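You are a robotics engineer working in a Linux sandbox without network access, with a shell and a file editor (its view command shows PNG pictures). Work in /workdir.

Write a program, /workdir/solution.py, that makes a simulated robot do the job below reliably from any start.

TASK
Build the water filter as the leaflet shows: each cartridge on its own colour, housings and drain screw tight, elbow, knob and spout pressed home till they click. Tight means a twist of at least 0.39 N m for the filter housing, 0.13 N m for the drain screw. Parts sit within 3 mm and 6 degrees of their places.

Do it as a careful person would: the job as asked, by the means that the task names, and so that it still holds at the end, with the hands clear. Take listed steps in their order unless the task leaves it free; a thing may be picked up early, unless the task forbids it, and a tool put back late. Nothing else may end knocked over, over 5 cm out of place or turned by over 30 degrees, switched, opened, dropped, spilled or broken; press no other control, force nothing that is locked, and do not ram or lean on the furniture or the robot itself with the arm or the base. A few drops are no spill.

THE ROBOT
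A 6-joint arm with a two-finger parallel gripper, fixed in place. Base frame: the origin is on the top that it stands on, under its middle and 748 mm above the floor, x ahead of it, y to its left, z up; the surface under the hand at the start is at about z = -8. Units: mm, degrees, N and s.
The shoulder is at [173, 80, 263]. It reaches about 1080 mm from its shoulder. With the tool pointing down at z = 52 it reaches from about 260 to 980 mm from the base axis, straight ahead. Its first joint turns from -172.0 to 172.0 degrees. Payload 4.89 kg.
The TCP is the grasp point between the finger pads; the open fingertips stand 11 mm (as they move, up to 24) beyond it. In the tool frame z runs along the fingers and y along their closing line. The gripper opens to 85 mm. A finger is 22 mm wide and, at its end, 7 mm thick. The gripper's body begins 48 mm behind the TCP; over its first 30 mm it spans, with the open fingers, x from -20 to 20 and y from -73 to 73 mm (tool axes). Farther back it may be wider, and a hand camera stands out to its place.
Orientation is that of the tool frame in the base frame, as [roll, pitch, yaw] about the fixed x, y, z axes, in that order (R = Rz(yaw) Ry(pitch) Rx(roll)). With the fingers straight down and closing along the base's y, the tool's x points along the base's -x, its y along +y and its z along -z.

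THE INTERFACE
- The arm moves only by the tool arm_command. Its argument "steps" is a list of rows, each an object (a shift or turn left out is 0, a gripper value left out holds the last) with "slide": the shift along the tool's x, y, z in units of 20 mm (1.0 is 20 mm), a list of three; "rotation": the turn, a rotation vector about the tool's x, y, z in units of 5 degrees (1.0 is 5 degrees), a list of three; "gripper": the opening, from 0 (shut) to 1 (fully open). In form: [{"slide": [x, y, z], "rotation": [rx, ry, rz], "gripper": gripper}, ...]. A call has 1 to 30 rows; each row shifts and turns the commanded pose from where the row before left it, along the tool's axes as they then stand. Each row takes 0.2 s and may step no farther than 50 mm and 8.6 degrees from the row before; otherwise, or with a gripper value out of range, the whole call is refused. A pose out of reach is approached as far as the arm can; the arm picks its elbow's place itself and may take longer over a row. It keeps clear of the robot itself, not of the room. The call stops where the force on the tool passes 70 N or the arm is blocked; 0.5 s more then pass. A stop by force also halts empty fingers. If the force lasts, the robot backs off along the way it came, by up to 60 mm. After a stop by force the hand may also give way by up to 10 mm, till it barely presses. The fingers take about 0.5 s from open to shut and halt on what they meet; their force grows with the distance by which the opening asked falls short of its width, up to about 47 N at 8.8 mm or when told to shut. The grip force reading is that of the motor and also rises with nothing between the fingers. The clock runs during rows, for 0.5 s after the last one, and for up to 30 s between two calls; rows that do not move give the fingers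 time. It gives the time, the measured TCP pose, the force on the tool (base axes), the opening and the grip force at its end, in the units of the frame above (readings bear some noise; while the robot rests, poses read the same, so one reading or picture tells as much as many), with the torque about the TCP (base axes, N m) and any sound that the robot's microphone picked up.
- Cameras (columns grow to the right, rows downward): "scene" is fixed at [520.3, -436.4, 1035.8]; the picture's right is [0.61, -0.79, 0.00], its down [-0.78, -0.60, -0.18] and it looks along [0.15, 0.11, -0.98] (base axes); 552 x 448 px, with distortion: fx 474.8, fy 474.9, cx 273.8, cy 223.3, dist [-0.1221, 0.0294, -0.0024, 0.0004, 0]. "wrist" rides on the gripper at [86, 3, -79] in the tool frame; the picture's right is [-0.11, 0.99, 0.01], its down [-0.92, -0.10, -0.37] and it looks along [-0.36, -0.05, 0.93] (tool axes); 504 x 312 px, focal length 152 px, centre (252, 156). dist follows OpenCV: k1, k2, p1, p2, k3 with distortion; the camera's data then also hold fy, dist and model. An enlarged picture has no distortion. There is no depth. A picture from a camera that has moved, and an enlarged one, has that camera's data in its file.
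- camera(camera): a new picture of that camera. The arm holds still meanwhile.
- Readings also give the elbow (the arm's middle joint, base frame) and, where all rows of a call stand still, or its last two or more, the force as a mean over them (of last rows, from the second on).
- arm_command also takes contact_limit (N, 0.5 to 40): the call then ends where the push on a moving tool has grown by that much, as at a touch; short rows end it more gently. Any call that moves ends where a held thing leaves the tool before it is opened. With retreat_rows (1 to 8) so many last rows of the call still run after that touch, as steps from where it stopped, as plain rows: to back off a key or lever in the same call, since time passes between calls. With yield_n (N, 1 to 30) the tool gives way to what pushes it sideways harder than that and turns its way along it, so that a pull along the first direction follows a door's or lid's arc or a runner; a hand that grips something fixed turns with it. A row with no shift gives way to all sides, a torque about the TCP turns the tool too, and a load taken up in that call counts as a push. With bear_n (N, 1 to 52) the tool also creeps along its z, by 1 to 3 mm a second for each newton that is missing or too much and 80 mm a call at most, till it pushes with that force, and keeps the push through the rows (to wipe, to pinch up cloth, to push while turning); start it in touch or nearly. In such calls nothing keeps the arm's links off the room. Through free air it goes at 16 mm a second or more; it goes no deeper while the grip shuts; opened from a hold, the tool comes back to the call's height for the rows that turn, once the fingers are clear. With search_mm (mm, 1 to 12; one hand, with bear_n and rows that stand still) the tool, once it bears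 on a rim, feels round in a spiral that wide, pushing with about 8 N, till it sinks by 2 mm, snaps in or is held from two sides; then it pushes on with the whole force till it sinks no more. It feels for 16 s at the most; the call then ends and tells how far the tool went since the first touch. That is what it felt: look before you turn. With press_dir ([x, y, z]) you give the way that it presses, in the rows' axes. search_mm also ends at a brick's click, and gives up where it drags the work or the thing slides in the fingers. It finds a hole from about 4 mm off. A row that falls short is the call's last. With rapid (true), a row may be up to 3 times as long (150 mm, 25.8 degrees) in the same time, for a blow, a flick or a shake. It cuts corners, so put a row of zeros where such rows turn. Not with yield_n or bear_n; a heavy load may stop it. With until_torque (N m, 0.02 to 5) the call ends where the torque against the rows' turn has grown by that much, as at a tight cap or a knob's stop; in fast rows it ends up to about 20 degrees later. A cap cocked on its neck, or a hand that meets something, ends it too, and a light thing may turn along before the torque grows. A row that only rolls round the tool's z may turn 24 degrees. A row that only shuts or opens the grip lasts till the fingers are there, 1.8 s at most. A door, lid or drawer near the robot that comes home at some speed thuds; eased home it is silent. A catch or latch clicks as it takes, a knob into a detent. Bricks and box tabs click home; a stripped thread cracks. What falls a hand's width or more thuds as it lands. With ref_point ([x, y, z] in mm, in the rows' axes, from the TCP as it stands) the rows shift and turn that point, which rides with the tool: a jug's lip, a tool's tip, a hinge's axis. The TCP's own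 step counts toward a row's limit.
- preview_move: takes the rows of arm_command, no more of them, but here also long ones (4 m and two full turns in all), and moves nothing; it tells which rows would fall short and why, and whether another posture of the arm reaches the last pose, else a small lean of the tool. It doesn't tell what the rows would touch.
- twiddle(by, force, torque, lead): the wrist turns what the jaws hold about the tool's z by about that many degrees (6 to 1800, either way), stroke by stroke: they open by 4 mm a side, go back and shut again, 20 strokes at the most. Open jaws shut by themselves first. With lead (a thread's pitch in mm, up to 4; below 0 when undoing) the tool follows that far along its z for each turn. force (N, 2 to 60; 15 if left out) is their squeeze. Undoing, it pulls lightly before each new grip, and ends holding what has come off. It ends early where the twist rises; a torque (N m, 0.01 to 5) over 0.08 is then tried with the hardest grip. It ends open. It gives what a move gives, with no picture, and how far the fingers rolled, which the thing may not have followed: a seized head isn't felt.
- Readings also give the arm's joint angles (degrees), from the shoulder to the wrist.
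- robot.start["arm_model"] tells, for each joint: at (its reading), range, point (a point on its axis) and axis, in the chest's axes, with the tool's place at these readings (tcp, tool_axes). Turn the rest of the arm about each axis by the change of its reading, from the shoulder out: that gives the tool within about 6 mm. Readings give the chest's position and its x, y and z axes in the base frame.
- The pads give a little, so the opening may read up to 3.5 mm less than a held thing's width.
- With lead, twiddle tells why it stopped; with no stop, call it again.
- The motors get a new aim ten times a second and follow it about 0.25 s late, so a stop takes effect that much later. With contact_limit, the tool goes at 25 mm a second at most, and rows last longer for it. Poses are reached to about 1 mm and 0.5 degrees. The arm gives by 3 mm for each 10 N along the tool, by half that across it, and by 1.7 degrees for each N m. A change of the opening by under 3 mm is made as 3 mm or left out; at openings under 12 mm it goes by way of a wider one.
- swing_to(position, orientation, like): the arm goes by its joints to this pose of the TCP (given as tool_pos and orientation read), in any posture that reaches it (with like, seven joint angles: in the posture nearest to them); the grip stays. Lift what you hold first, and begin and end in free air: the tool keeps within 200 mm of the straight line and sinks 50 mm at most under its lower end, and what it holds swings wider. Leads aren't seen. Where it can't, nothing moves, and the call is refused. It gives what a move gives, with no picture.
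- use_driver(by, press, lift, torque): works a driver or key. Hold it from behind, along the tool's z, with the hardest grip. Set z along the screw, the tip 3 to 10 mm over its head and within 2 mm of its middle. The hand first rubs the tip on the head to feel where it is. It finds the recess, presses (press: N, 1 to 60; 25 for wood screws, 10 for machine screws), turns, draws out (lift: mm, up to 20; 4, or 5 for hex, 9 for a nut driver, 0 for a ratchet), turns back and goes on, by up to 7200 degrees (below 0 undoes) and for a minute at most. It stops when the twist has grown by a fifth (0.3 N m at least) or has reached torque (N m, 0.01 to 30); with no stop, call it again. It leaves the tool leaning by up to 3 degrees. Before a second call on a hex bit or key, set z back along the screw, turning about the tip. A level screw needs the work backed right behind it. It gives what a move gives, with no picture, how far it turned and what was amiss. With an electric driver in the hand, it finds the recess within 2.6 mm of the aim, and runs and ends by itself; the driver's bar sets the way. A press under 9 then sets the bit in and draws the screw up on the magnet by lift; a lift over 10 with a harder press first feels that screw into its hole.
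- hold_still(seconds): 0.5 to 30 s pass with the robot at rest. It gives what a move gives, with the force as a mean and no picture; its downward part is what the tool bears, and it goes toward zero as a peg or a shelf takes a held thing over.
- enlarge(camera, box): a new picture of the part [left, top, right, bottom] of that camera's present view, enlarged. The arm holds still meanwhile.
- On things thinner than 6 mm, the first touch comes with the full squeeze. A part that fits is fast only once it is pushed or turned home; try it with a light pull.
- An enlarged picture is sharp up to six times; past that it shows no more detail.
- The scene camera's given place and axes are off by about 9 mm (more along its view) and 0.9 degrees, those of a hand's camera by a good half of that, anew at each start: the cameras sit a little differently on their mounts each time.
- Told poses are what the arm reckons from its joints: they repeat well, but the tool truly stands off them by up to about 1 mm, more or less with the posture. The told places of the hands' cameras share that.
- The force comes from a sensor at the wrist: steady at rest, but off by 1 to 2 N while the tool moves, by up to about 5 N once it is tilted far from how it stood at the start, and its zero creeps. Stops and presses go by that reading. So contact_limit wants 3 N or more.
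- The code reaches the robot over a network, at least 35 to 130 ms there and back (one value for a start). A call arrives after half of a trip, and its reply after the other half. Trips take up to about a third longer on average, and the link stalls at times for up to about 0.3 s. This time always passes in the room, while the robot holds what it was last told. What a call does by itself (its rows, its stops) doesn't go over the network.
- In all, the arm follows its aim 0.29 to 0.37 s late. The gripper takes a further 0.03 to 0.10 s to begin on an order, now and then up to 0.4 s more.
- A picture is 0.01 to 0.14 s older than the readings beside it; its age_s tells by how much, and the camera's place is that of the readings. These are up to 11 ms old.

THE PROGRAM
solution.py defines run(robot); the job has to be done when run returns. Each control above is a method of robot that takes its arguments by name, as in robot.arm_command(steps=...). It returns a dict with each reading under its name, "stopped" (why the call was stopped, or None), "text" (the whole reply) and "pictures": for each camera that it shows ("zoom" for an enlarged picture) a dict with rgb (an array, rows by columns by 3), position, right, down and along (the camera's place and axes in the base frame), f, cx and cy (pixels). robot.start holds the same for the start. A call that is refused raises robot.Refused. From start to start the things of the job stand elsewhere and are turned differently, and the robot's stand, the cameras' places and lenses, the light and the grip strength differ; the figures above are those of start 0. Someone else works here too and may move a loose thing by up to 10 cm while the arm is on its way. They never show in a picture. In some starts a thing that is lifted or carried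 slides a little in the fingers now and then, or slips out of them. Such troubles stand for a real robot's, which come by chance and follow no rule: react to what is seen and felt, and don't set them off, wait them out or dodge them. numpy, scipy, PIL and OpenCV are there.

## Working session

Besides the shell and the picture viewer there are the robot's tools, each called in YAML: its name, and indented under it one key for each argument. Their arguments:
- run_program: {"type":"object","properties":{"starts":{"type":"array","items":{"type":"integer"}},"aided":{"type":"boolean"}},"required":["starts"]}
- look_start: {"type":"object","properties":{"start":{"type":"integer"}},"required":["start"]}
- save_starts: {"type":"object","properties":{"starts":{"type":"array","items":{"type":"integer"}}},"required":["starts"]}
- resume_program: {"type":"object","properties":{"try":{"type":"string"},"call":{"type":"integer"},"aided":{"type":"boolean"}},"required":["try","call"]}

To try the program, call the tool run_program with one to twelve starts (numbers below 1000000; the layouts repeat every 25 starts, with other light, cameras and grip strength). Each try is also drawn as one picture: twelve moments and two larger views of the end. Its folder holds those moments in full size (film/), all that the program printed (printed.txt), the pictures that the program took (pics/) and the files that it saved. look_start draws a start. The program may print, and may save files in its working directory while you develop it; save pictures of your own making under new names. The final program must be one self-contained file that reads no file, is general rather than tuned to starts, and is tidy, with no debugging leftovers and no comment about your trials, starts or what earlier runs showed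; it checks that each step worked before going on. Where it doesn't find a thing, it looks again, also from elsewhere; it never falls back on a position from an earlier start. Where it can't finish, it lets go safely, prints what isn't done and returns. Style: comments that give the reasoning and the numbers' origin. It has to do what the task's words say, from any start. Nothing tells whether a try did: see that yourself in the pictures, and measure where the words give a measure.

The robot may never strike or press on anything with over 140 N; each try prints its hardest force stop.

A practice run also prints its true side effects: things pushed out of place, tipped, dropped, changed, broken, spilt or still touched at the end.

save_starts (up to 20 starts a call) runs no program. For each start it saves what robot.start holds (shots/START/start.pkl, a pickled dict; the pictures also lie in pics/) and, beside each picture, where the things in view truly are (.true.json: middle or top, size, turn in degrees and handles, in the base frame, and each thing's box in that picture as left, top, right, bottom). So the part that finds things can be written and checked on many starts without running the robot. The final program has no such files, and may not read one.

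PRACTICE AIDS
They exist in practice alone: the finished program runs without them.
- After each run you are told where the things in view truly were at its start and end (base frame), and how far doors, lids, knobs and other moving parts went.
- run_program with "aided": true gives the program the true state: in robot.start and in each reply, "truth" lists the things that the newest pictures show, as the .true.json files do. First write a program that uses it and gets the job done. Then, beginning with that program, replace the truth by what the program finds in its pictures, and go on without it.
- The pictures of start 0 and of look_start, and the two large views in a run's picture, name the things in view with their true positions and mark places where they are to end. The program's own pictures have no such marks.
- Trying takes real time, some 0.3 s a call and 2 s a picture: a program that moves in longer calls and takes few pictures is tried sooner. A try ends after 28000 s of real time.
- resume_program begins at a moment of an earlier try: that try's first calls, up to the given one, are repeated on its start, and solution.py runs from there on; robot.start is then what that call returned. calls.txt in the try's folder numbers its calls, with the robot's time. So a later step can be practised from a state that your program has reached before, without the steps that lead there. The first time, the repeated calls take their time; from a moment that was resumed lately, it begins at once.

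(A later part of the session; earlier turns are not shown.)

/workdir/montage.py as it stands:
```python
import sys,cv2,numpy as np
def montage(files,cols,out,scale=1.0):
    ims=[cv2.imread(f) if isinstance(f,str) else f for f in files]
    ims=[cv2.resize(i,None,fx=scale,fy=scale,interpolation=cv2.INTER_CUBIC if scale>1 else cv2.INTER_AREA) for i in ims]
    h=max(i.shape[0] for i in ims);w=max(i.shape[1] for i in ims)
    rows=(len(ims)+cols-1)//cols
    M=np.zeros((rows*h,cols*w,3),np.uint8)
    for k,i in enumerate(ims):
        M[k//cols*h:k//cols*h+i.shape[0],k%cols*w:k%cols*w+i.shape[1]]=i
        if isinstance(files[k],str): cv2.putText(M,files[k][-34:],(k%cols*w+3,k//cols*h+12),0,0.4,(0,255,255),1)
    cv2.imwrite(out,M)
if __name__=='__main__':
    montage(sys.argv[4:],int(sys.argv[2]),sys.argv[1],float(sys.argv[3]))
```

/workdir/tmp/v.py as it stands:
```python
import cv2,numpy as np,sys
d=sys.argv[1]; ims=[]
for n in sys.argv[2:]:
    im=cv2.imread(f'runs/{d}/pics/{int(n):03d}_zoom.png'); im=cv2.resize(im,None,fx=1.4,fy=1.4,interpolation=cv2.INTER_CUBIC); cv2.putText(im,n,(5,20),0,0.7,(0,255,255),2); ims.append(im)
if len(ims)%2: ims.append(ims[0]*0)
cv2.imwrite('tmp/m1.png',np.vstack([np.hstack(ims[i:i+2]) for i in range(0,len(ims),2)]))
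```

run_program:
  starts: [300,301,302,303,304,305]

```text
start 300: the program ran to its end; ended at 1422 s after 1038 calls; force stops 0; side effects: none; picture: runs/059_start300/film.png
truly, at the start (base frame, mm): filter base middle [732.0, -354.0, 17.0], turned -43.0 degrees; seal ring middle [530.0, -347.0, 7.0], turned 141.0 degrees; core tube middle [856.0, -679.0, 52.0], turned -34.0 degrees; sediment cartridge middle [529.0, -32.0, 40.0], turned -97.0 degrees; seal ring middle [577.0, -432.0, 7.0], turned 115.0 degrees; core tube middle [900.0, -621.0, 52.0], turned 95.0 degrees; carbon cartridge middle [466.0, -232.0, 40.0], turned 50.0 degrees; seal ring middle [634.0, -506.0, 7.0], turned 124.0 degrees; core tube middle [945.0, -563.0, 52.0], turned -8.0 degrees; resin cartridge middle [671.0, -160.0, 40.0], turned -80.0 degrees; filter housing middle [594.0, -202.0, 22.0], turned -141.0 degrees; filter housing middle [360.0, -251.0, 21.0], turned -91.0 degrees; filter housing middle [807.0, -218.0, 22.0], turned 110.0 degrees; inlet elbow middle [661.0, -585.0, 0.0], turned 107.0 degrees; drain screw middle [491.0, -467.0, 5.0], turned -41.0 degrees; flow knob middle [593.0, -673.0, 7.0], turned 101.0 degrees
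truly, at the end (base frame, mm): filter base middle [713.0, -338.0, 17.0], turned -47.0 degrees; seal ring middle [672.0, -255.0, 26.0], turned 169.0 degrees; sediment cartridge middle [672.0, -254.0, 84.0], turned -105.0 degrees; seal ring middle [793.0, -383.0, 26.0], turned 127.0 degrees; carbon cartridge middle [733.0, -320.0, 84.0], turned 67.0 degrees; seal ring middle [732.0, -319.0, 26.0], turned 154.0 degrees; core tube middle [594.0, -199.0, 15.0], turned 82.0 degrees; resin cartridge middle [793.0, -384.0, 84.0], turned -79.0 degrees; filter housing middle [671.0, -255.0, 93.0], turned 142.0 degrees; filter housing middle [732.0, -319.0, 93.0], turned -96.0 degrees; filter housing middle [794.0, -384.0, 93.0], turned -17.0 degrees; inlet elbow middle [592.0, -280.0, 44.0], turned -45.0 degrees; drain screw middle [648.0, -338.0, 38.0], turned -35.0 degrees; flow knob middle [709.0, -403.0, 40.0], turned -136.0 degrees; filter spout middle [741.0, -472.0, 99.0], turned -47.0 degrees; pinion gear middle [356.0, -140.0, 1.0], turned -96.0 degrees
seal ring: it has slipped out of the jaws
seal ring: it has slipped out of the jaws
core tube: held like this, it leaves the hand no room
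housing: it is not where it was
The water filter is built.

start 301: the program ran to its end; ended at 1302 s after 984 calls; force stops 0; side effects: none; picture: runs/059_start301/film.png
truly, at the start (base frame, mm): filter base middle [727.0, -233.0, 25.0], turned -44.0 degrees; seal ring middle [534.0, -253.0, 15.0], turned 120.0 degrees; core tube middle [827.0, -532.0, 61.0], turned -65.0 degrees; sediment cartridge middle [451.0, 22.0, 49.0], turned 61.0 degrees; seal ring middle [598.0, -321.0, 15.0], turned 107.0 degrees; core tube middle [877.0, -476.0, 61.0], turned -152.0 degrees; carbon cartridge middle [542.0, 60.0, 49.0], turned -47.0 degrees; seal ring middle [665.0, -386.0, 15.0], turned -46.0 degrees; core tube middle [927.0, -420.0, 61.0], turned 54.0 degrees; resin cartridge middle [616.0, 18.0, 49.0], turned 133.0 degrees; filter housing middle [352.0, -96.0, 30.0], turned -23.0 degrees; filter housing middle [400.0, -209.0, 30.0], turned -136.0 degrees; filter housing middle [505.0, -107.0, 30.0], turned 121.0 degrees; inlet elbow middle [721.0, -550.0, 8.0], turned 27.0 degrees; drain screw middle [590.0, -468.0, 13.0], turned 108.0 degrees; flow knob middle [521.0, -503.0, 15.0], turned -67.0 degrees
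truly, at the end (base frame, mm): filter base middle [727.0, -233.0, 25.0], turned -44.0 degrees; seal ring middle [681.0, -149.0, 34.0], turned 135.0 degrees; sediment cartridge middle [680.0, -149.0, 94.0], turned 58.0 degrees; seal ring middle [812.0, -277.0, 34.0], turned 125.0 degrees; carbon cartridge middle [747.0, -212.0, 94.0], turned -73.0 degrees; seal ring middle [746.0, -213.0, 34.0], turned -30.0 degrees; resin cartridge middle [812.0, -277.0, 94.0], turned 114.0 degrees; filter housing middle [747.0, -213.0, 103.0], turned -96.0 degrees; filter housing middle [681.0, -149.0, 103.0], turned -111.0 degrees; filter housing middle [812.0, -276.0, 103.0], turned -8.0 degrees; inlet elbow middle [601.0, -178.0, 53.0], turned -44.0 degrees; drain screw middle [661.0, -236.0, 47.0], turned 112.0 degrees; flow knob middle [726.0, -299.0, 49.0], turned 43.0 degrees; filter spout middle [762.0, -369.0, 109.0], turned -45.0 degrees; seal rest middle [595.0, -318.0, 6.0], turned -44.0 degrees
housing: it doesn't come up
The water filter is built.

start 302: the program ran to its end; ended at 1427 s after 956 calls; force stops 0; side effects: none; picture: runs/059_start302/film.png
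truly, at the start (base frame, mm): filter base middle [689.0, -343.0, 18.0], turned -36.0 degrees; seal ring middle [552.0, -420.0, 9.0], turned -39.0 degrees; core tube middle [802.0, -713.0, 53.0], turned 78.0 degrees; sediment cartridge middle [533.0, -253.0, 41.0], turned -103.0 degrees; seal ring middle [629.0, -468.0, 9.0], turned 134.0 degrees; core tube middle [847.0, -655.0, 53.0], turned -171.0 degrees; carbon cartridge middle [519.0, -117.0, 41.0], turned 155.0 degrees; seal ring middle [708.0, -531.0, 9.0], turned 122.0 degrees; core tube middle [893.0, -597.0, 53.0], turned -96.0 degrees; resin cartridge middle [346.0, -390.0, 41.0], turned -105.0 degrees; filter housing middle [411.0, -157.0, 23.0], turned -81.0 degrees; filter housing middle [659.0, -138.0, 23.0], turned 127.0 degrees; filter housing middle [602.0, -4.0, 23.0], turned 18.0 degrees; inlet elbow middle [594.0, -571.0, 1.0], turned -87.0 degrees; drain screw middle [872.0, -339.0, 6.0], turned 165.0 degrees; flow knob middle [836.0, -451.0, 7.0], turned 53.0 degrees
truly, at the end (base frame, mm): filter base middle [688.0, -344.0, 18.0], turned -36.0 degrees; seal ring middle [704.0, -321.0, 27.0], turned -25.0 degrees; sediment cartridge middle [632.0, -268.0, 86.0], turned -99.0 degrees; seal ring middle [777.0, -374.0, 27.0], turned 136.0 degrees; carbon cartridge middle [705.0, -322.0, 86.0], turned 151.0 degrees; resin cartridge middle [777.0, -375.0, 86.0], turned -71.0 degrees; filter housing middle [704.0, -321.0, 95.0], turned 125.0 degrees; filter housing middle [632.0, -268.0, 95.0], turned 109.0 degrees; filter housing middle [777.0, -375.0, 95.0], turned 140.0 degrees; inlet elbow middle [558.0, -307.0, 46.0], turned -36.0 degrees; drain screw middle [624.0, -355.0, 39.0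], turned -96.0 degrees; flow knob middle [696.0, -408.0, 41.0], turned -85.0 degrees; filter spout middle [741.0, -471.0, 101.0], turned -36.0 degrees
The water filter is built.

start 303: the program ran to its end; ended at 1403 s after 1001 calls; force stops 0; side effects: none; picture: runs/059_start303/film.png
truly, at the start (base frame, mm): filter base middle [689.0, -191.0, 23.0], turned 125.0 degrees; seal ring middle [476.0, -231.0, 12.0], turned 140.0 degrees; core tube middle [687.0, -531.0, 58.0], turned -8.0 degrees; sediment cartridge middle [440.0, -337.0, 46.0], turned -135.0 degrees; seal ring middle [522.0, -311.0, 12.0], turned -49.0 degrees; core tube middle [750.0, -491.0, 58.0], turned 141.0 degrees; carbon cartridge middle [560.0, 8.0, 46.0], turned -53.0 degrees; seal ring middle [567.0, -384.0, 12.0], turned -63.0 degrees; core tube middle [813.0, -452.0, 58.0], turned -99.0 degrees; resin cartridge middle [587.0, 64.0, 46.0], turned 154.0 degrees; filter housing middle [333.0, -313.0, 27.0], turned -4.0 degrees; filter housing middle [418.0, -120.0, 27.0], turned -51.0 degrees; filter housing middle [453.0, 90.0, 27.0], turned -30.0 degrees; inlet elbow middle [899.0, -516.0, 6.0], turned 58.0 degrees; drain screw middle [510.0, -438.0, 11.0], turned -41.0 degrees; flow knob middle [844.0, -521.0, 13.0], turned 141.0 degrees
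truly, at the end (base frame, mm): filter base middle [689.0, -194.0, 23.0], turned 124.0 degrees; seal ring middle [717.0, -284.0, 32.0], turned 172.0 degrees; sediment cartridge middle [716.0, -284.0, 90.0], turned -115.0 degrees; seal ring middle [616.0, -136.0, 32.0], turned -19.0 degrees; carbon cartridge middle [666.0, -210.0, 90.0], turned -112.0 degrees; seal ring middle [666.0, -209.0, 32.0], turned -33.0 degrees; resin cartridge middle [616.0, -136.0, 90.0], turned 128.0 degrees; filter housing middle [616.0, -135.0, 100.0], turned -154.0 degrees; filter housing middle [666.0, -210.0, 100.0], turned -157.0 degrees; filter housing middle [717.0, -284.0, 100.0], turned -155.0 degrees; inlet elbow middle [800.0, -272.0, 50.0], turned 124.0 degrees; drain screw middle [754.0, -205.0, 44.0], turned -47.0 degrees; flow knob middle [703.0, -130.0, 46.0], turned 34.0 degrees; filter spout middle [682.0, -56.0, 106.0], turned 124.0 degrees
seal ring: it is nowhere to be seen
The water filter is built.

start 304: the program ran to its end; ended at 1262 s after 916 calls; force stops 0; side effects: none; picture: runs/059_start304/film.png
truly, at the start (base frame, mm): filter base middle [629.0, -283.0, 17.0], turned -48.0 degrees; seal ring middle [471.0, -328.0, 9.0], turned 165.0 degrees; core tube middle [749.0, -581.0, 52.0], turned 1.0 degrees; sediment cartridge middle [660.0, -155.0, 40.0], turned -103.0 degrees; seal ring middle [541.0, -396.0, 9.0], turned 143.0 degrees; core tube middle [802.0, -531.0, 52.0], turned 75.0 degrees; carbon cartridge middle [500.0, -494.0, 40.0], turned -16.0 degrees; seal ring middle [611.0, -454.0, 9.0], turned -54.0 degrees; core tube middle [854.0, -480.0, 52.0], turned 13.0 degrees; resin cartridge middle [780.0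, -236.0, 40.0], turned 168.0 degrees; filter housing middle [271.0, -147.0, 22.0], turned -32.0 degrees; filter housing middle [338.0, -397.0, 22.0], turned 144.0 degrees; filter housing middle [513.0, 39.0, 22.0], turned -10.0 degrees; inlet elbow middle [924.0, -504.0, 1.0], turned -80.0 degrees; drain screw middle [703.0, -444.0, 6.0], turned 127.0 degrees; flow knob middle [650.0, -659.0, 8.0], turned -140.0 degrees
truly, at the end (base frame, mm): filter base middle [634.0, -282.0, 17.0], turned -51.0 degrees; sediment cartridge middle [598.0, -196.0, 84.0], turned -109.0 degrees; seal ring middle [710.0, -332.0, 26.0], turned 154.0 degrees; carbon cartridge middle [654.0, -264.0, 84.0], turned 6.0 degrees; seal ring middle [654.0, -265.0, 26.0], turned -56.0 degrees; resin cartridge middle [710.0, -332.0, 84.0], turned 147.0 degrees; filter housing middle [599.0, -196.0, 93.0], turned 46.0 degrees; filter housing middle [711.0, -333.0, 93.0], turned 134.0 degrees; filter housing middle [655.0, -265.0, 93.0], turned 46.0 degrees; inlet elbow middle [519.0, -215.0, 44.0], turned -50.0 degrees; drain screw middle [570.0, -277.0, 38.0], turned 81.0 degrees; flow knob middle [626.0, -345.0, 40.0], turned -51.0 degrees; filter spout middle [653.0, -417.0, 99.0], turned -50.0 degrees; seal rest middle [539.0, -392.0, -1.0], turned -42.0 degrees
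The water filter is built.

start 305: the program ran to its end; ended at 1257 s after 1057 calls; force stops 0; side effects: none; picture: runs/059_start305/film.png
truly, at the start (base frame, mm): filter base middle [661.0, -167.0, 21.0], turned -38.0 degrees; seal ring middle [524.0, -260.0, 13.0], turned 133.0 degrees; core tube middle [825.0, -446.0, 53.0], turned 62.0 degrees; sediment cartridge middle [473.0, -319.0, 42.0], turned -72.0 degrees; seal ring middle [604.0, -314.0, 13.0], turned -30.0 degrees; core tube middle [869.0, -394.0, 53.0], turned -6.0 degrees; carbon cartridge middle [439.0, -89.0, 42.0], turned 26.0 degrees; seal ring middle [679.0, -363.0, 13.0], turned 123.0 degrees; core tube middle [912.0, -341.0, 53.0], turned 39.0 degrees; resin cartridge middle [651.0, -21.0, 42.0], turned -99.0 degrees; filter housing middle [495.0, -13.0, 25.0], turned -128.0 degrees; filter housing middle [430.0, 122.0, 25.0], turned 105.0 degrees; filter housing middle [348.0, -251.0, 25.0], turned -132.0 degrees; inlet elbow middle [843.0, -226.0, 5.0], turned 99.0 degrees; drain screw middle [796.0, -130.0, 10.0], turned -18.0 degrees; flow knob middle [983.0, -367.0, 12.0], turned -151.0 degrees
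truly, at the end (base frame, mm): filter base middle [661.0, -169.0, 21.0], turned -38.0 degrees; sediment cartridge middle [612.0, -98.0, 83.0], turned -47.0 degrees; seal ring middle [743.0, -200.0, 29.0], turned -34.0 degrees; carbon cartridge middle [677.0, -149.0, 83.0], turned 29.0 degrees; seal ring middle [677.0, -148.0, 29.0], turned 117.0 degrees; resin cartridge middle [742.0, -200.0, 83.0], turned -125.0 degrees; filter housing middle [677.0, -149.0, 92.0], turned -162.0 degrees; filter housing middle [742.0, -200.0, 92.0], turned -113.0 degrees; filter housing middle [612.0, -98.0, 92.0], turned -129.0 degrees; inlet elbow middle [543.0, -131.0, 46.0], turned -39.0 degrees; drain screw middle [602.0, -178.0, 40.0], turned -49.0 degrees; flow knob middle [667.0, -229.0, 42.0], turned -129.0 degrees; filter spout middle [707.0, -288.0, 97.0], turned -37.0 degrees
The water filter is built.
```

```bash
cd /workdir && ls runs/059_start300; ls runs/059_start300/pics | wc -l; cat runs/059_start300/printed.txt; head -5 runs/059_start300/calls.txt; cat exp/v.py; cat exp/rp.py; cat exp/dev.py
```

```text
calls.txt
film
film.png
pics
printed.txt
solution.py
610
seal ring: it has slipped out of the jaws
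seal ring: it has slipped out of the jaws
core tube: held like this, it leaves the hand no room
housing: it is not where it was
The water filter is built.
1 0.1 s preview_move
2 2.9 s arm_command
3 3.0 s enlarge
4 3.1 s enlarge
5 3.3 s enlarge
"v.py run call call ... -> tmp/m1.png with the zoom pictures taken at these calls"
import cv2,numpy as np,sys,glob
def bycall(d):
    F=sorted(glob.glob(f'/workdir/runs/{d}/pics/*_zoom.png'),key=lambda f:int(f.split('/')[-1].split('_')[0]))
    C=[int(l.split()[0]) for l in open(f'/workdir/runs/{d}/calls.txt') if 'enlarge' in l]
    return dict(zip(C,F))
if __name__=='__main__':
    M=bycall(sys.argv[1]); ims=[]
    for n in sys.argv[2:]:
        n=min(M,key=lambda c:abs(c-int(n))); im=cv2.imread(M[n]); cv2.putText(im,str(n),(5,20),0,0.6,(0,255,255),2); ims.append(im)
    k=2 if len(ims)<5 else 3
    while len(ims)%k: ims.append(ims[0]*0)
    cv2.imwrite('tmp/m1.png',np.vstack([np.hstack(ims[i:i+k]) for i in range(0,len(ims),k)]))
"replay: R=Run('018_start0'); f,args,shots=R.at(call,name) rebuilds the Fitter at a logged call; draw(shot,[(shape,pose,colour)])"
import sys; sys.path+=['.','exp']
from data import *
import types,sol,builtins
from montage import montage
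np.set_printoptions(precision=1,suppress=True,linewidth=200)
sol.note=lambda *a:print(*a); sol._true=lambda *a:''
class Run:
    def __init__(s,name):
        s.d=glob.glob('/workdir/runs/'+name)[0]; s.L=pickle.load(open(s.d+'/log.pkl','rb')); s.F=files(s.d); s.lens=Pose(*s.L['lens'])
        s.first=np.r_[0,np.cumsum([r*c for r,c,*_ in s.L['log']])]; s.states=s.L['states']; s.st=int(s.d.split('start')[-1].split('_')[0])
    def shot(s,n):
        rows,cols,tp,tR,w=s.L['log'][n]; F=iter(s.F[s.first[n]:])
        sh=Shot(mosaic([[pic(next(F)) for i in range(cols)] for j in range(rows)]),carried(Pose(tp,tR),hand_spheres(w,s.lens)),s.L['cal'][3]); sh.tool=Pose(tp,tR); return sh
    def at(s,call,name=None):
        return s.build(min((x for x in s.states if name in (None,x['name'])),key=lambda x:abs(x['call']-call)))
    def build(s,x):
        f=Fitter(types.SimpleNamespace(preview_move=lambda **k:{'text':''},start=pickle.load(open('shots/%d/start.pkl'%(s.st%25),'rb')))); b=f.bench
        f.camera.lens=f.planner.lens=s.lens
        P=lambda p:p and Pose(*p); B=lambda v:v and Box(-v[2],v[2],Pose(v[0],v[1]))
        b.base,b.scale,b.table,b.white,b.walls,b.rack,b.ridge,b.boards=P(x['base']),x['scale'],x['table'],x['white'],[B(v) for v in x.get('walls',[])],B(x['rack']),[B(x['ridge'])] if x['ridge'] else [],[B(v) for v in x['boards']]
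        b.centre=P(s.states[0]['base']).p
        for name,pose,at,facing,seated,fast in x['parts']:
            p=Part([k for k,_ in KIT if k.name==name][0],b.scale,P(pose)); p.at,p.facing,p.seated,p.fast=at,facing,seated,fast; b.parts.append(p)
        f.arm.pose=f.arm.aim=P(x['tool']); f.arm.q=x['q']; f.arm.opening=x['opening']
        if x.get('held') is not None: b.held,b.hold=b.parts[x['held']],P(x['hold'])
        args=[b.parts[v] if t=='part' else P(v) if t=='pose' else [s.shot(n) for n in v] if t=='shots' else v for t,v in x['args']]
        n=iter(range(x['shot'],9999)); f.camera.look=lambda *a,**k:s.shot(next(n))
        return f,args,x
def draw(shot,items,solids=(),size=620,crop=None,gain=1.3):
    im=np.clip(shot.rgb[...,::-1]*gain,0,255).astype('u1'); lo=np.zeros(2)
    if crop is not None:
        px=shot.project(crop); lo=np.clip(px.min(0)-25,0,None).astype(int); hi=(px.max(0)+25).astype(int); im=im[lo[1]:hi[1],lo[0]:hi[0]]
    k=size/max(im.shape); im=cv2.resize(im,None,fx=k,fy=k,interpolation=cv2.INTER_CUBIC)
    for (shape,pose),c in zip(items,[(0,255,0),(255,0,255),(0,255,255),(255,255,0)]*9):
        for u in (shot.project(shot.outline(shape,pose,7*shot.pixel_size(pose@shape.middle)/k,solids)[0])-lo+0.5)*k-0.5: cv2.circle(im,tuple((u*16).astype(int)),12,c,-1,cv2.LINE_AA,4)
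    return im
import time as _time, traceback as _tb, pickle as _pk, sys as _sys
np.set_printoptions(precision=1, suppress=True, linewidth=200)
_S = dict(t=0.0, truth=[], calls=0)
_N = open('notes.txt', 'w'); _print = print
def note(*a): _print('%.0f #%d' % (_S['t'], _S['calls']), *a, file=_N, flush=True)
def print(*a): note('PRINT', *a); _print(*[str(x)[:90] for x in a], flush=True)
class _Robot:
    def __init__(s, r): s.r, s.start, s.Refused = r, r.start, r.Refused
    def __getattr__(s, name):
        def call(**k):
            r = getattr(s.r, name)(**k); _S['calls'] += 1
            _S['t'] = r.get('time', _S['t'])
            if r.get('truth'): _S['truth'] = r['truth'] + _S['truth'][:30]
            if r.get('heard'): note('    HEARD', r['heard'])
            if r.get('stopped') and not any(w in k for w in ('contact_limit', 'until_torque')): note('    STOP', r['stopped'][:150])
            return r
        return call
_NAMES = {'white cartridge': 'sediment', 'black cartridge': 'carbon', 'orange cartridge': 'resin', 'knob': 'flow knob', 'base': 'filter base'}
def _true(part, pose=None):
    pose = pose or part.pose
    pts = pose @ part.shape.skin; mid = pose @ part.shape.middle
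    T = [t for t in _S['truth'] if _NAMES.get(part.kind.name, part.kind.name) in t['name']]
    if not T: return ''
    t = min(T, key=lambda t: round(dist(t['centre'], mid) / 30))
    return 'TRUE%s tilt %s' % (np.array(t['centre']) - mid, t['tilt'])
def _final(f, robot):
    "judge the end state from the truth (aided only)"
    T = robot.camera(camera='scene').get('truth') or []
    T += robot.camera(camera='wrist').get('truth') or []
    B = [t for t in T if t['name'] == 'filter base']
    for t in T if B else ():
        off = turn(-UP * B[0]['yaw']) @ (np.array(t['centre']) - B[0]['centre']) / f.bench.scale + 21 * UP
        if np.hypot(*off[:2]) < 140: note('FINAL', t['name'], off, 'turn %.0f' % wrap(t['yaw'] - B[0]['yaw']), 'tilt', t.get('tilt'))
_run = run
def run(robot):
    log = []; old = Camera.tiles
    def tiles(s, low, high, zoom):
        _S['truth'] = []; first = _S['calls'] + 1
        sh = old(s, low, high, zoom); sh.number = len(log)
        log.append((sh.image.shape[0] // 312, sh.image.shape[1] // 504, s.arm.pose.p, s.arm.pose.R, s.arm.opening)); return sh
    Camera.tiles = tiles
    me = []; init = Fitter.__init__
    def _init(s, r): init(s, r); me.append(s)
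    Fitter.__init__ = _init
    states = []
    def spy(name):
        f = getattr(Fitter, name)
        def g(s, *a, **k):
            b = s.bench; P = lambda p: p and (p.p, p.R); B = lambda x: x and (x.pose.p, x.pose.R, x.half)
            conv = lambda v: ('part', b.parts.index(v)) if v in b.parts else ('pose', P(v)) if isinstance(v, Pose) else ('shots', [x.number for x in v]) if isinstance(v, list) and v and isinstance(v[0], Shot) else ('v', v if type(v) in (int, float, tuple, str) else None)
            states.append(dict(name=name, call=_S['calls'], shot=len(log), args=[conv(v) for v in a], base=P(b.base), scale=b.scale, table=b.table, white=b.white, walls=[B(x) for x in b.walls], centre=b.centre, rack=B(b.rack), ridge=B(b.ridge[-1] if b.ridge else None), boards=[B(x) for x in b.boards],
                               parts=[(p.kind.name, P(p.pose), p.at, p.facing, p.seated, p.fast) for p in b.parts], tool=P(s.arm.pose), held=b.held and b.parts.index(b.held), hold=P(b.hold), q=s.arm.q, opening=s.arm.opening))
            return f(s, *a, **k)
        setattr(Fitter, name, g)
    for name in ('transfer', 'match', 'sight_hold', 'sight_base', 'install', 'find', 'screw_down', 'press_home'): spy(name)
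    try: _run(_Robot(robot)); _final(me[0], robot)
    except Exception: _tb.print_exc(file=_sys.stdout); raise
    finally:
        s = me[0]; note('END cpu %.0f' % _time.process_time())
        _pk.dump(dict(log=log, states=states, lens=(s.camera.lens.p, s.camera.lens.R), cal=(s.bench.base.p, s.bench.base.R, s.bench.scale, s.camera.correction)), open('log.pkl', 'wb'))
```

View /workdir/runs/059_start300/film.png

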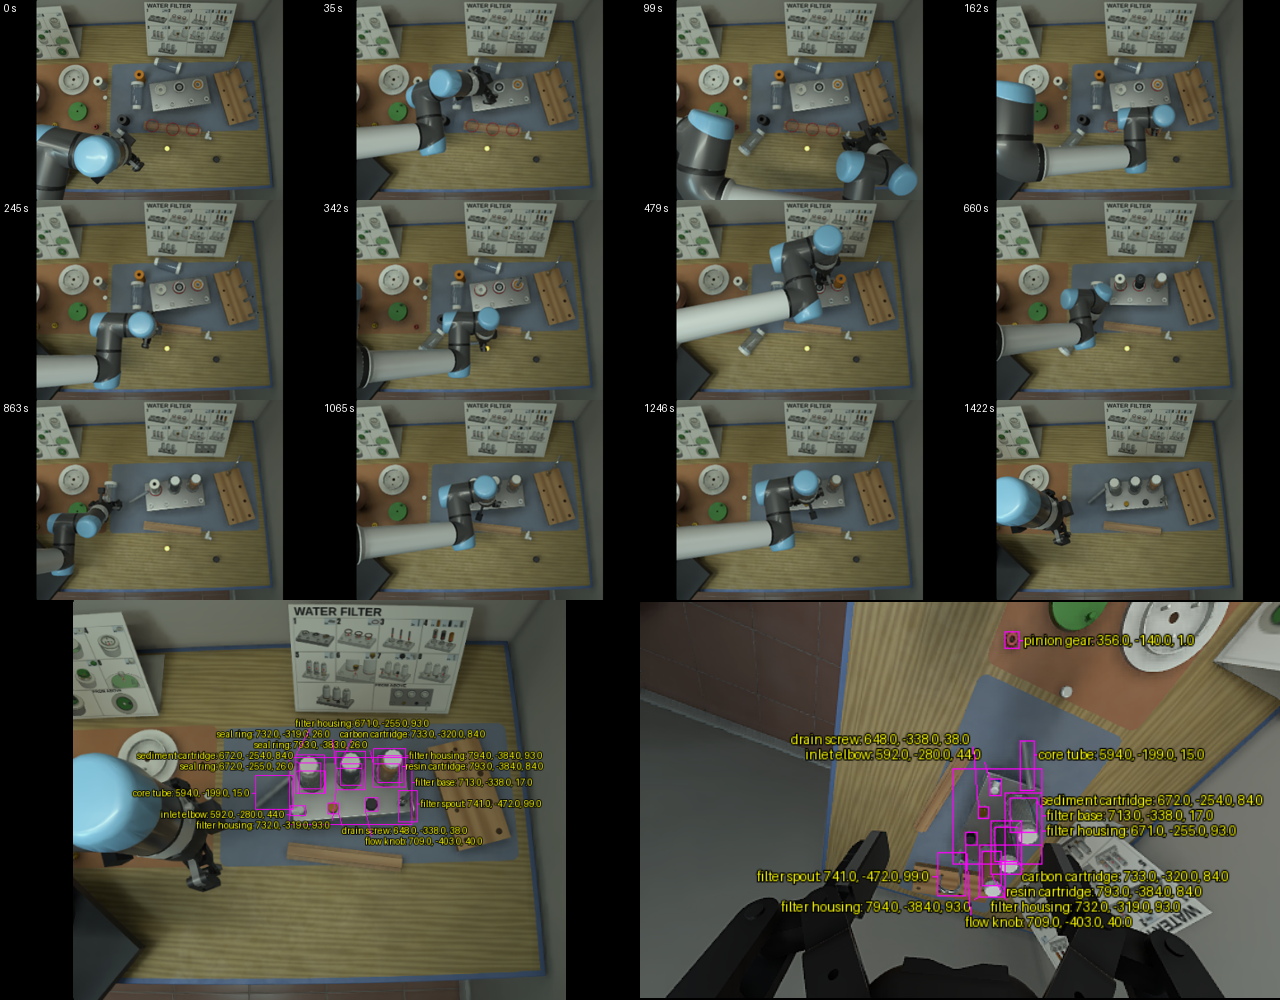

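```bash
cd /workdir && awk '$2>290 && $2<660' runs/059_start300/calls.txt | awk '{printf "%s:%s:%s ", $1,int($2),substr($4,1,3)} END{print ""}'; ls runs/059_start300/film
```

```text
230:290:arm 231:291:arm 232:292:arm 233:295:arm 234:296:arm 235:298:arm 236:299:enl 237:299:enl 238:299:enl 239:300:pre 240:302:arm 241:302:enl 242:302:pre 243:304:arm 244:304:enl 245:306:pre 246:309:arm 247:309:enl 248:310:arm 249:313:arm 250:314:arm 251:316:arm 252:316:enl 253:316:enl 254:318:arm 255:318:pre 256:318:pre 257:324:arm 258:324:enl 259:325:enl 260:325:enl 261:325:enl 262:325:enl 263:325:pre 264:326:pre 265:329:arm 266:329:enl 267:329:enl 268:329:enl 269:329:enl 270:330:enl 271:331:arm 272:331:pre 273:331:pre 274:336:arm 275:336:enl 276:336:enl 277:341:arm 278:343:arm 279:346:arm 280:346:pre 281:347:arm 282:348:enl 283:348:enl 284:348:pre 285:351:arm 286:351:enl 287:351:enl 288:351:pre 289:351:pre 290:352:pre 291:352:pre 292:352:pre 293:355:arm 294:356:enl 295:357:arm 296:362:arm 297:363:arm 298:365:arm 299:365:enl 300:365:enl 301:367:arm 302:367:pre 303:373:arm 304:373:enl 305:373:enl 306:373:enl 307:373:enl 308:374:arm 309:375:arm 310:376:arm 311:379:arm 312:380:arm 313:383:arm 314:383:enl 315:383:enl 316:383:enl 317:384:pre 318:386:arm 319:386:enl 320:386:pre 321:388:arm 322:388:enl 323:390:pre 324:393:arm 325:393:enl 326:395:arm 327:397:arm 328:399:arm 329:400:arm 330:400:enl 331:400:enl 332:402:arm 333:402:pre 334:402:pre 335:409:arm 336:409:enl 337:409:enl 338:409:enl 339:410:enl 340:410:enl 341:411:arm 342:412:arm 343:413:arm 344:415:arm 345:417:arm 346:419:arm 347:419:enl 348:420:enl 349:421:pre 350:421:pre 351:425:arm 352:425:enl 353:426:arm 354:428:arm 355:430:arm 356:432:arm 357:432:enl 358:433:arm 359:434:pre 360:436:arm 361:440:arm 362:440:enl 363:440:enl 364:440:enl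 365:441:arm 366:442:arm 367:443:arm 368:445:arm 369:449:arm 370:451:arm 371:453:arm 372:455:arm 373:455:enl 374:455:enl 375:456:pre 376:456:pre 377:457:pre 378:457:pre 379:457:pre 380:457:pre 381:457:pre 382:457:pre 383:457:pre 384:458:pre 385:458:pre 386:458:pre 387:458:pre 388:458:pre 389:459:pre 390:459:pre 391:463:arm 392:463:enl 393:465:arm 394:467:arm 395:468:arm 396:470:arm 397:470:enl 398:472:arm 399:472:pre 400:476:arm 401:476:enl 402:476:enl 403:476:enl 404:477:enl 405:478:arm 406:479:arm 407:480:arm 408:481:arm 409:486:arm 410:488:arm 411:490:arm 412:491:arm 413:491:enl 414:492:enl 415:493:pre 416:493:pre 417:493:pre 418:493:pre 419:494:pre 420:494:pre 421:494:pre 422:494:pre 423:494:pre 424:494:pre 425:495:pre 426:495:pre 427:495:pre 428:495:pre 429:495:pre 430:499:arm 431:499:enl 432:501:arm 433:503:arm 434:504:arm 435:506:arm 436:506:enl 437:508:arm 438:508:pre 439:512:arm 440:512:enl 441:512:enl 442:512:enl 443:512:enl 444:513:arm 445:514:arm 446:515:arm 447:517:arm 448:521:arm 449:523:arm 450:525:arm 451:526:arm 452:527:enl 453:527:pre 454:527:pre 455:527:pre 456:527:pre 457:527:pre 458:528:pre 459:528:pre 460:528:pre 461:528:enl 462:529:pre 463:529:pre 464:533:arm 465:533:enl 466:533:enl 467:535:arm 468:539:arm 469:540:arm 470:542:arm 471:542:enl 472:544:arm 473:544:pre 474:544:pre 475:550:arm 476:551:enl 477:551:enl 478:551:enl 479:551:enl 480:552:arm 481:553:arm 482:554:arm 483:556:arm 484:560:arm 485:562:arm 486:563:arm 487:566:arm 488:566:enl 489:567:pre 490:567:pre 491:574:arm 492:577:arm 493:577:enl 494:577:enl 495:579:arm 496:580:arm 497:582:arm 498:583:arm 499:588:arm 500:594:arm 501:599:arm 502:605:arm 503:605:arm 504:612:arm 505:619:arm 506:620:arm 507:626:arm 508:627:arm 509:628:arm 510:629:arm 511:630:arm 512:631:arm 513:632:arm 514:633:arm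 515:634:arm 516:636:arm 517:636:enl 518:637:enl 519:637:enl 520:637:enl 521:638:pre 522:640:arm 523:640:enl 524:640:pre 525:643:arm 526:643:enl 527:644:pre 528:649:arm 529:650:enl 530:650:enl 531:651:arm 532:655:arm 533:658:arm 534:659:arm 
00_0s.png
01_35s.png
02_99s.png
03_162s.png
04_245s.png
05_342s.png
06_479s.png
07_660s.png
08_863s.png
09_1065s.png
10_1246s.png
11_1422s.png
```

```bash
cd /workdir && python3 exp/v.py 059_start300 247 252 253 258 259 260 266 268 275 276 282 283 286 287 294
```

```text
(no output)
```

View /workdir/tmp/m1.png

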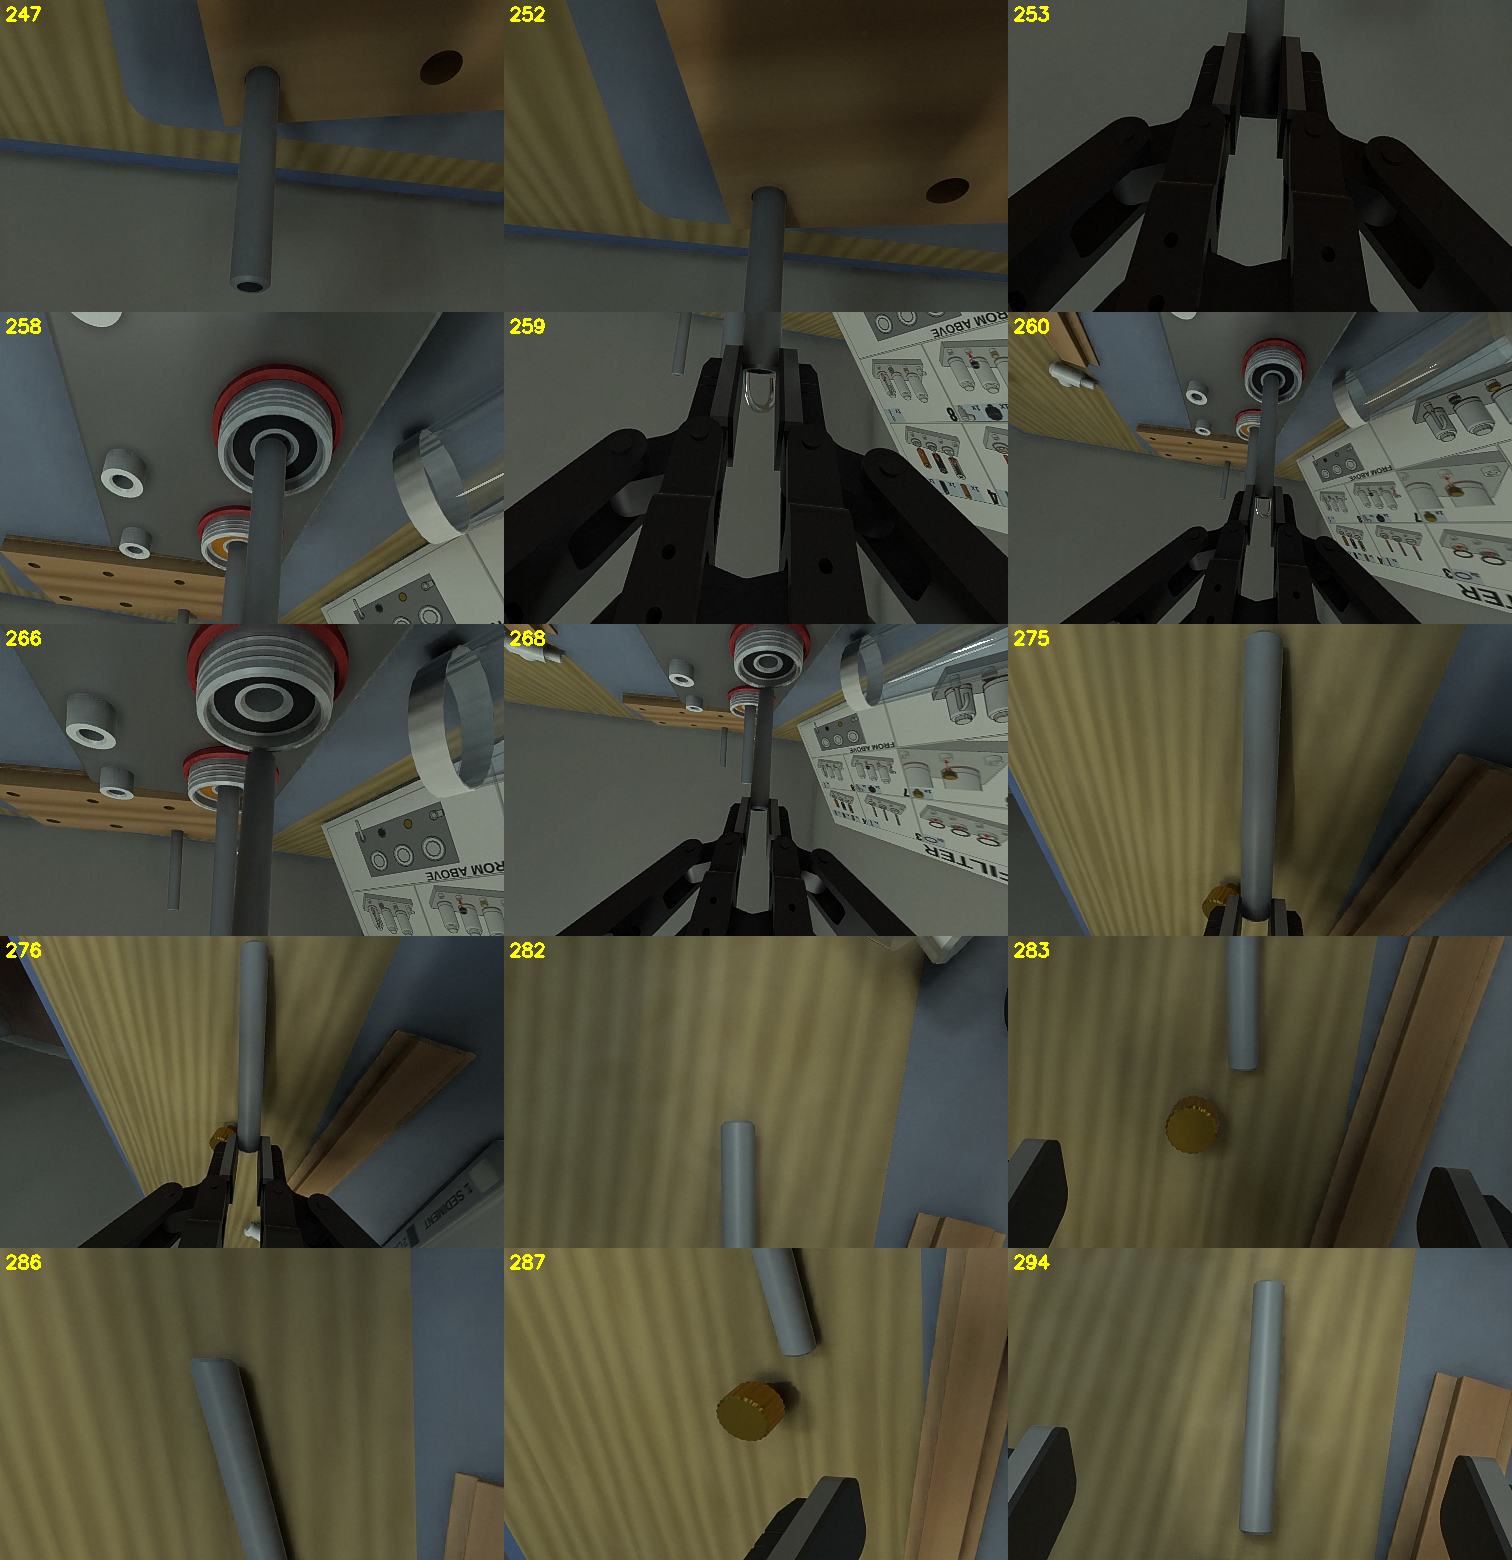

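```bash
cd /workdir && cat src/h_scout.py
```

```text
# --------------------------------------------------------------------------------------------------
# Looking round: the robot moves its camera to find the base and the parts.
# --------------------------------------------------------------------------------------------------

# Views of the whole bench as heading from the base's, distance and tilt: two of the near half and
# two of the far one. They are taken from above the leaflets, which stand 290 mm high.
OVERVIEWS = [(28, 450, 0), (9, 740, -15), (-16, 770, -20), (-22, 450, 0)]
OVERVIEW_HEIGHT = 420.0
# The share of a part's outline that a close view has to show: of one that is half hidden or mirrors
# the table, of one that is where it was, and of one that is sought, as lookalikes match a good half.
FAINT, LIKELY, CERTAIN = 0.28, 0.4, 0.57


class Scout:
    def __init__(self, robot):
        self.arm = Arm(robot)
        self.camera, self.bench = Camera(self.arm), Bench()
        self.planner = Planner(self.arm, self.camera, self.bench)

    def body(self):
        part = self.bench.held
        return self.planner.body(self.arm.opening, self.bench.hold @ part.shape.skin if part else ())

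    def keep_track(self):
        """Update where the held part is. Jaws that have shut have lost it."""
        bench = self.bench
        if bench.held:
            bench.held.pose = self.arm.pose @ bench.hold
            if self.arm.opening < 2:
                bench.held = None
                raise Trouble('it has slipped out of the jaws')
            if 'left the tool' in str(self.arm.stopped):
                raise Trouble('it is slipping')

    def travel(self, goal):
        arm, bench = self.arm, self.bench
        arm.unloaded()
        way = self.planner.route(arm.pose, goal, self.body(), Obstacles(bench.obstacles(bench.held)))
        # A tight stretch is taken slowly, ready to stop at a touch.
        for tight, stretch in itertools.groupby(way, key=lambda step: step[1]):
            arm.follow([pose for pose, _ in stretch], **({'contact_limit': 12} if tight else {}))
            note('  tight', arm.pose.p) if tight else 0  # DEV
            self.keep_track()
            if arm.stopped:
                raise Blocked(arm.stopped)

    def overview(self, bearing, radius, tilt):
        camera = self.camera
        # Brackets and lenses differ: at no tilt, the picture is to reach 25 degrees back toward the robot.
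        edge = camera.lens.R @ (0, -camera.picture['cy'], camera.picture['f'])
        axes = tool_axes(bearing + 180, tilt + 25 - np.degrees(np.arctan2(edge[0], edge[2])))
        self.travel(self.planner.lifted(Pose(radius * level(bearing), axes), OVERVIEW_HEIGHT))
        return camera.panorama()

    def overviews(self):
        return [self.overview(heading(self.bench.base.p) + aside, radius, tilt) for aside, radius, tilt in OVERVIEWS]

    def survey(self):
        """Find the base, learn the camera's error on it, and take stock of the parts."""
        bench, camera = self.bench, self.camera
        for bearing in (-15, 25, -55, 65):
            shots = [self.overview(bearing, 520, 0)]
            base, scale, share = find_base(shots)
            if share > 0.45:
                break
        else:
            raise Trouble('the filter base is nowhere to be seen')
        bench.base = base
        shots += self.overviews()
        base, scale, camera.correction = calibrate(base, scale, shots, camera.correction, (18, 6, 2))
        bench.set_up(base, scale, shots)
        close = self.round_base()
        base, bench.scale, camera.correction = calibrate(base, scale, shots + close, camera.correction, (9, 2, 1))
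        bench.boards = [board.placed(base @ bench.base.inverse()) for board in bench.boards]
        bench.base, bench.table = base, base.p[2]
        bench.discs = bench.disc_colours(close)
        for part in bench.take_stock(shots):
            part.pose = self.find(part, shots)
        bench.push_walls_back()

    def round_base(self):
        """Close views of the base. The camera's offset shows only where the hand turns between them."""
        bench, planner = self.bench, self.planner
        points = bench.base @ Shape(BASE_RODS, bench.scale).skin
        body, obstacles = self.body(), Obstacles(bench.obstacles())
        shots = []
        for aside, tilt in ((110, 35), (180, 20), (180, -30), (260, -20)):
            axes = tool_axes(heading(bench.base.p) + aside, tilt)
            pose = Pose(points.mean(axis=0) - axes @ (self.camera.lens.p + 280 * unit((-0.1, 0, 1))), axes)
            # The parts aren't found yet; the tallest of them stands 160 mm high.
            pose = planner.rise(pose, body, 185)[-1]
            if planner.least_gap(pose, body, obstacles) > 20 and self.arm.can_reach(pose):
                self.travel(pose)
                shots.append(self.camera.look(points, 15, 0.6))
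        return shots

    def views(self, part, points, distance, pixel_size, count=2):
        """Pictures of the points from several sides, as far as the arm gets there."""
        shots = []
        for _ in range(count):
            pose = self.planner.viewpoint(points, self.body(), part, [shot.eye for shot in shots], distance)
            if pose:
                self.travel(pose)
            shots.append(self.camera.look(points, 15, pixel_size))
        return shots

    def glance(self, part, spread=RESTING, least=LIKELY):
        """Refine the part's pose from where the hand is. False if it isn't there, None if it is hidden."""
        shots = [self.camera.look(part.pose @ part.shape.skin)]
        if not self.in_view(part, shots):
            note('  hidden', part.kind.name)  # DEV
            return None
        pose, share = self.match(part, shots, spread)
        if share > least:
            part.pose = pose
        return bool(share > least)

    def inspect(self, part):
        """Match the part more freely, and from two sides."""
        shots = self.views(part, part.pose @ part.shape.skin, 230, 0.45)
        return self.match(part, shots, LOOSE) if self.in_view(part, shots) else (part.pose, 0.0)

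    def in_view(self, part, shots):
        return any(shot.share_in_view(part.shape, part.pose, self.bench.solids(part)) > 0.35 for shot in shots)

    def match(self, part, shots, spread):
        """The pose near the part's own that suits the pictures best, and the share of its outline that is there."""
        shape, solids = part.shape, self.bench.solids(part)
        pose, share = fit(shape, part.pose, shots, spread, 5.0, solids)
        # A part that has shifted, leant over or turned still has some of its lines in place, so these are tried too.
        shifts = ground_grid((0, 0), 15 if spread[0] > 1 else 2.4, 0, 1.2)
        other, rival = seek(shape, part.variants(spread == LOOSE), shifts, shots, spread, solids)
        marks = np.vstack([shape.middle, part.jutting])
        apart = np.linalg.norm(other @ marks - pose @ marks, axis=1).max()
        if rival > share + (0.05 if apart > 4 else 0.15) and (
                part.has_room(other, solids) or not part.has_room(pose, solids)):
            note('  rival %.2f %.2f' % (share, rival), other.p - pose.p)  # DEV
            pose, share = other, rival
        if spread in (SEATED, LOOSE) if part.kind is RING else spread == LOOSE and LIKELY < share < CERTAIN:
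            other, rival = part.prop_up(pose, shots[0].eye, shots, solids)
            note('    tried %.2f %.2f' % (share, rival), other.p - pose.p, angle_between(other.z, UP), part.has_room(other, solids))  # DEV
            if rival > share + (0.04 if part.kind is RING else 0.15) and part.has_room(other, solids):
                note('  propped %.2f %.2f' % (share, rival), other.p - pose.p)  # DEV
                pose, share = other, rival
        note('  match', part.kind.name, len(shots), '%.2f' % share, pose @ part.shape.middle - part.middle, '%.1f' % angle_between(pose.z, part.pose.z), _true(part, pose))  # DEV
        # A bare boss has much the outline of a ring, and a wooden edge that of a tube, but not their colours.
        red, green, _ = colour = part.colour(pose, shots, solids) / self.bench.white
        return pose, share * {RING: green < 0.8 * red, TUBE: suits(colour, TUBE)}.get(part.kind, True)

    def leads(self, part, overviews):
        """Poses that the part may have: its last one, then what shows round there, then all over the bench."""
        bench = self.bench

        def showing(shots, places):
            return (pose for _, pose in itertools.islice(bench.candidates(part, shots, places, thorough=True), 6))

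        if part.pose:
            near = bench.places(part.middle, 170)
            yield part.pose
            if len(near) and not overviews:
                yield from showing(self.views(part, near, 330, 1.1, 3), near)
        yield from showing(overviews or self.overviews(), bench.places(bench.centre, BENCH_RADIUS))

    def find(self, part, overviews=()):
        """Look closely at lead after lead till one is certain. Gives the best pose, None if none is likely."""
        bench, last, best = self.bench, part.pose, (None, LIKELY)
        bench.unsure = part.solids() if last else []
        if part.at is not None:
            bench.unsure += part.solids(bench.seat(part, part.kind.rest))
        try:
            for part.pose in self.leads(part, overviews):
                best = max(best, self.inspect(part), key=share_of)
                # Any round thing lends a ring much of its outline.
                if share_of(best) > CERTAIN + 0.15 * (part.kind is RING):
                    break
                bench.unsure += part.solids(best[0]) if best[0] else []
        finally:
            bench.unsure, part.pose = [], best[0] or last
        return best[0]

    def sight_base(self):
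        """Measure the base anew from where the hand is. False if it had to be sought from elsewhere."""
        bench = self.bench
        shape = bench.assembly()
        solids = [solid for part in bench.parts if part.pose and not part.seated for solid in part.solids()]
        shot = self.camera.look(bench.base @ shape.skin, 15, 0.9)
        pose, share = fit(shape, bench.base, [shot], FLAT, 5.0, solids)
        if share < 0.55:
            # Turned a little, it still has some of its lines in place.
            poses = [bench.base.turned(turn(UP * yaw)) for yaw in np.arange(-9, 10, 1.5)]
            rival = seek(shape, poses, ground_grid((0, 0), 14, 0, 2), [shot], FLAT, solids)
            # Seen end on, it fits nearly as well a few degrees off, so it counts as moved only on clear grounds.
            if share <= 0.33 or share_of(rival) > share + 0.1:
                pose, share = rival
        note('  base %.2f' % share, pose.p - bench.base.p, '%.2f' % pose.angle_to(bench.base), pose.p)  # DEV
        if share > 0.33:
            bench.move_base(pose)
            return True
        for radius, sweep in ((130, 30), (200, 180)):
            places = ground_grid(bench.base.p, radius + 100, bench.table + 50, 40)
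            shots = self.views(None, places, 2 * radius + 120, 1.1)
            poses = [bench.base.turned(turn(UP * yaw)) for yaw in np.arange(-sweep, sweep, 2.5)]
            pose, share = seek(shape, poses, ground_grid((0, 0), radius, 0), shots, FLAT)
            note('  base sought %.2f' % share, pose.p - bench.base.p, '%.2f' % pose.angle_to(bench.base), pose.p)  # DEV
            if share > 0.33:
                bench.move_base(pose)
                return False
        raise Trouble('the base is nowhere to be seen')

    def sight_seat(self, part):
        """The same, and most closely where the part is to go."""
        bench = self.bench
        if not self.sight_base():
            return False
        seat = bench.seat(part, 0)
        guide = Shape(PORT_RODS if part.kind.entry == PORT_TOP else BOSS_RODS, bench.scale)
        shot = self.camera.look(seat @ guide.skin, 8, 0.3)
        solids = [solid for solid in bench.solids() if solid.distance(seat @ guide.skin).max() > 2]
        pose, share = fit(guide, seat, [shot], (0.7, 0.7, 0.01, 0.01, 0.01, 0.01), 2.0, solids)
        note('  guide %.2f' % share, pose.p - seat.p)  # DEV
        if share > 0.3:
            bench.move_base(bench.base.shifted(pose.p - seat.p))
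        return True

    def sight_hold(self):
        """See whether the held part has slid in the jaws, and allow for it."""
        arm, bench = self.arm, self.bench
        pose, shape = arm.pose @ bench.hold, bench.held.shape
        pads = arm.pose @ Pose((tip_length(arm.opening) - GRIP_DEPTH) * UP)
        shot = self.camera.look(pose @ shape.skin, 15)
        stayed = fit(shape, pose, [shot], np.full(6, 0.3), 1.5, frame=pads)[1]
        slid, share = fit(shape, pose, [shot], SLIPPED, 5.0, frame=pads)
        if stayed < LIKELY:
            shot = self.camera.look(pose @ shape.skin, 20 + shape.reach, 0.6)
            poses = [pose.turned(turn(angle * pads.y), pads.p) for angle in np.arange(-45, 45, 120 / shape.reach)]
            shifts = ground_grid((0, 0), 18, 0, 1.5)[:, [0, 2, 1]] @ pads.R.T
            slid, share = max((slid, share), seek(shape, poses, shifts, [shot], SLIPPED, frame=pads), key=share_of)
        # One view tells little along its sight lines, so only a shift across them counts.
        before, after = pose @ shape.skin, slid @ shape.skin
        aside = np.linalg.norm(np.cross(after - before, unit(before - shot.eye)), axis=1).max()
        note('  in hand %.2f %.2f aside %.1f' % (stayed, share, aside), arm.pose.R.T @ (slid @ shape.middle - pose @ shape.middle), turn_vector(arm.pose.R.T @ slid.R @ pose.R.T @ arm.pose.R), _true(bench.held, pose), _true(bench.held, slid))  # DEV
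        if aside > 1.2 and share > max(stayed + 0.05, 0.3):
            bench.hold = arm.pose.inverse() @ slid
        self.keep_track()
```

```bash
cd /workdir && python3 exp/v.py 059_start300 315 339 347 348 352 373 413 442 443 452 461 478 479 488 493 494 517 518
```

```text
(no output)
```

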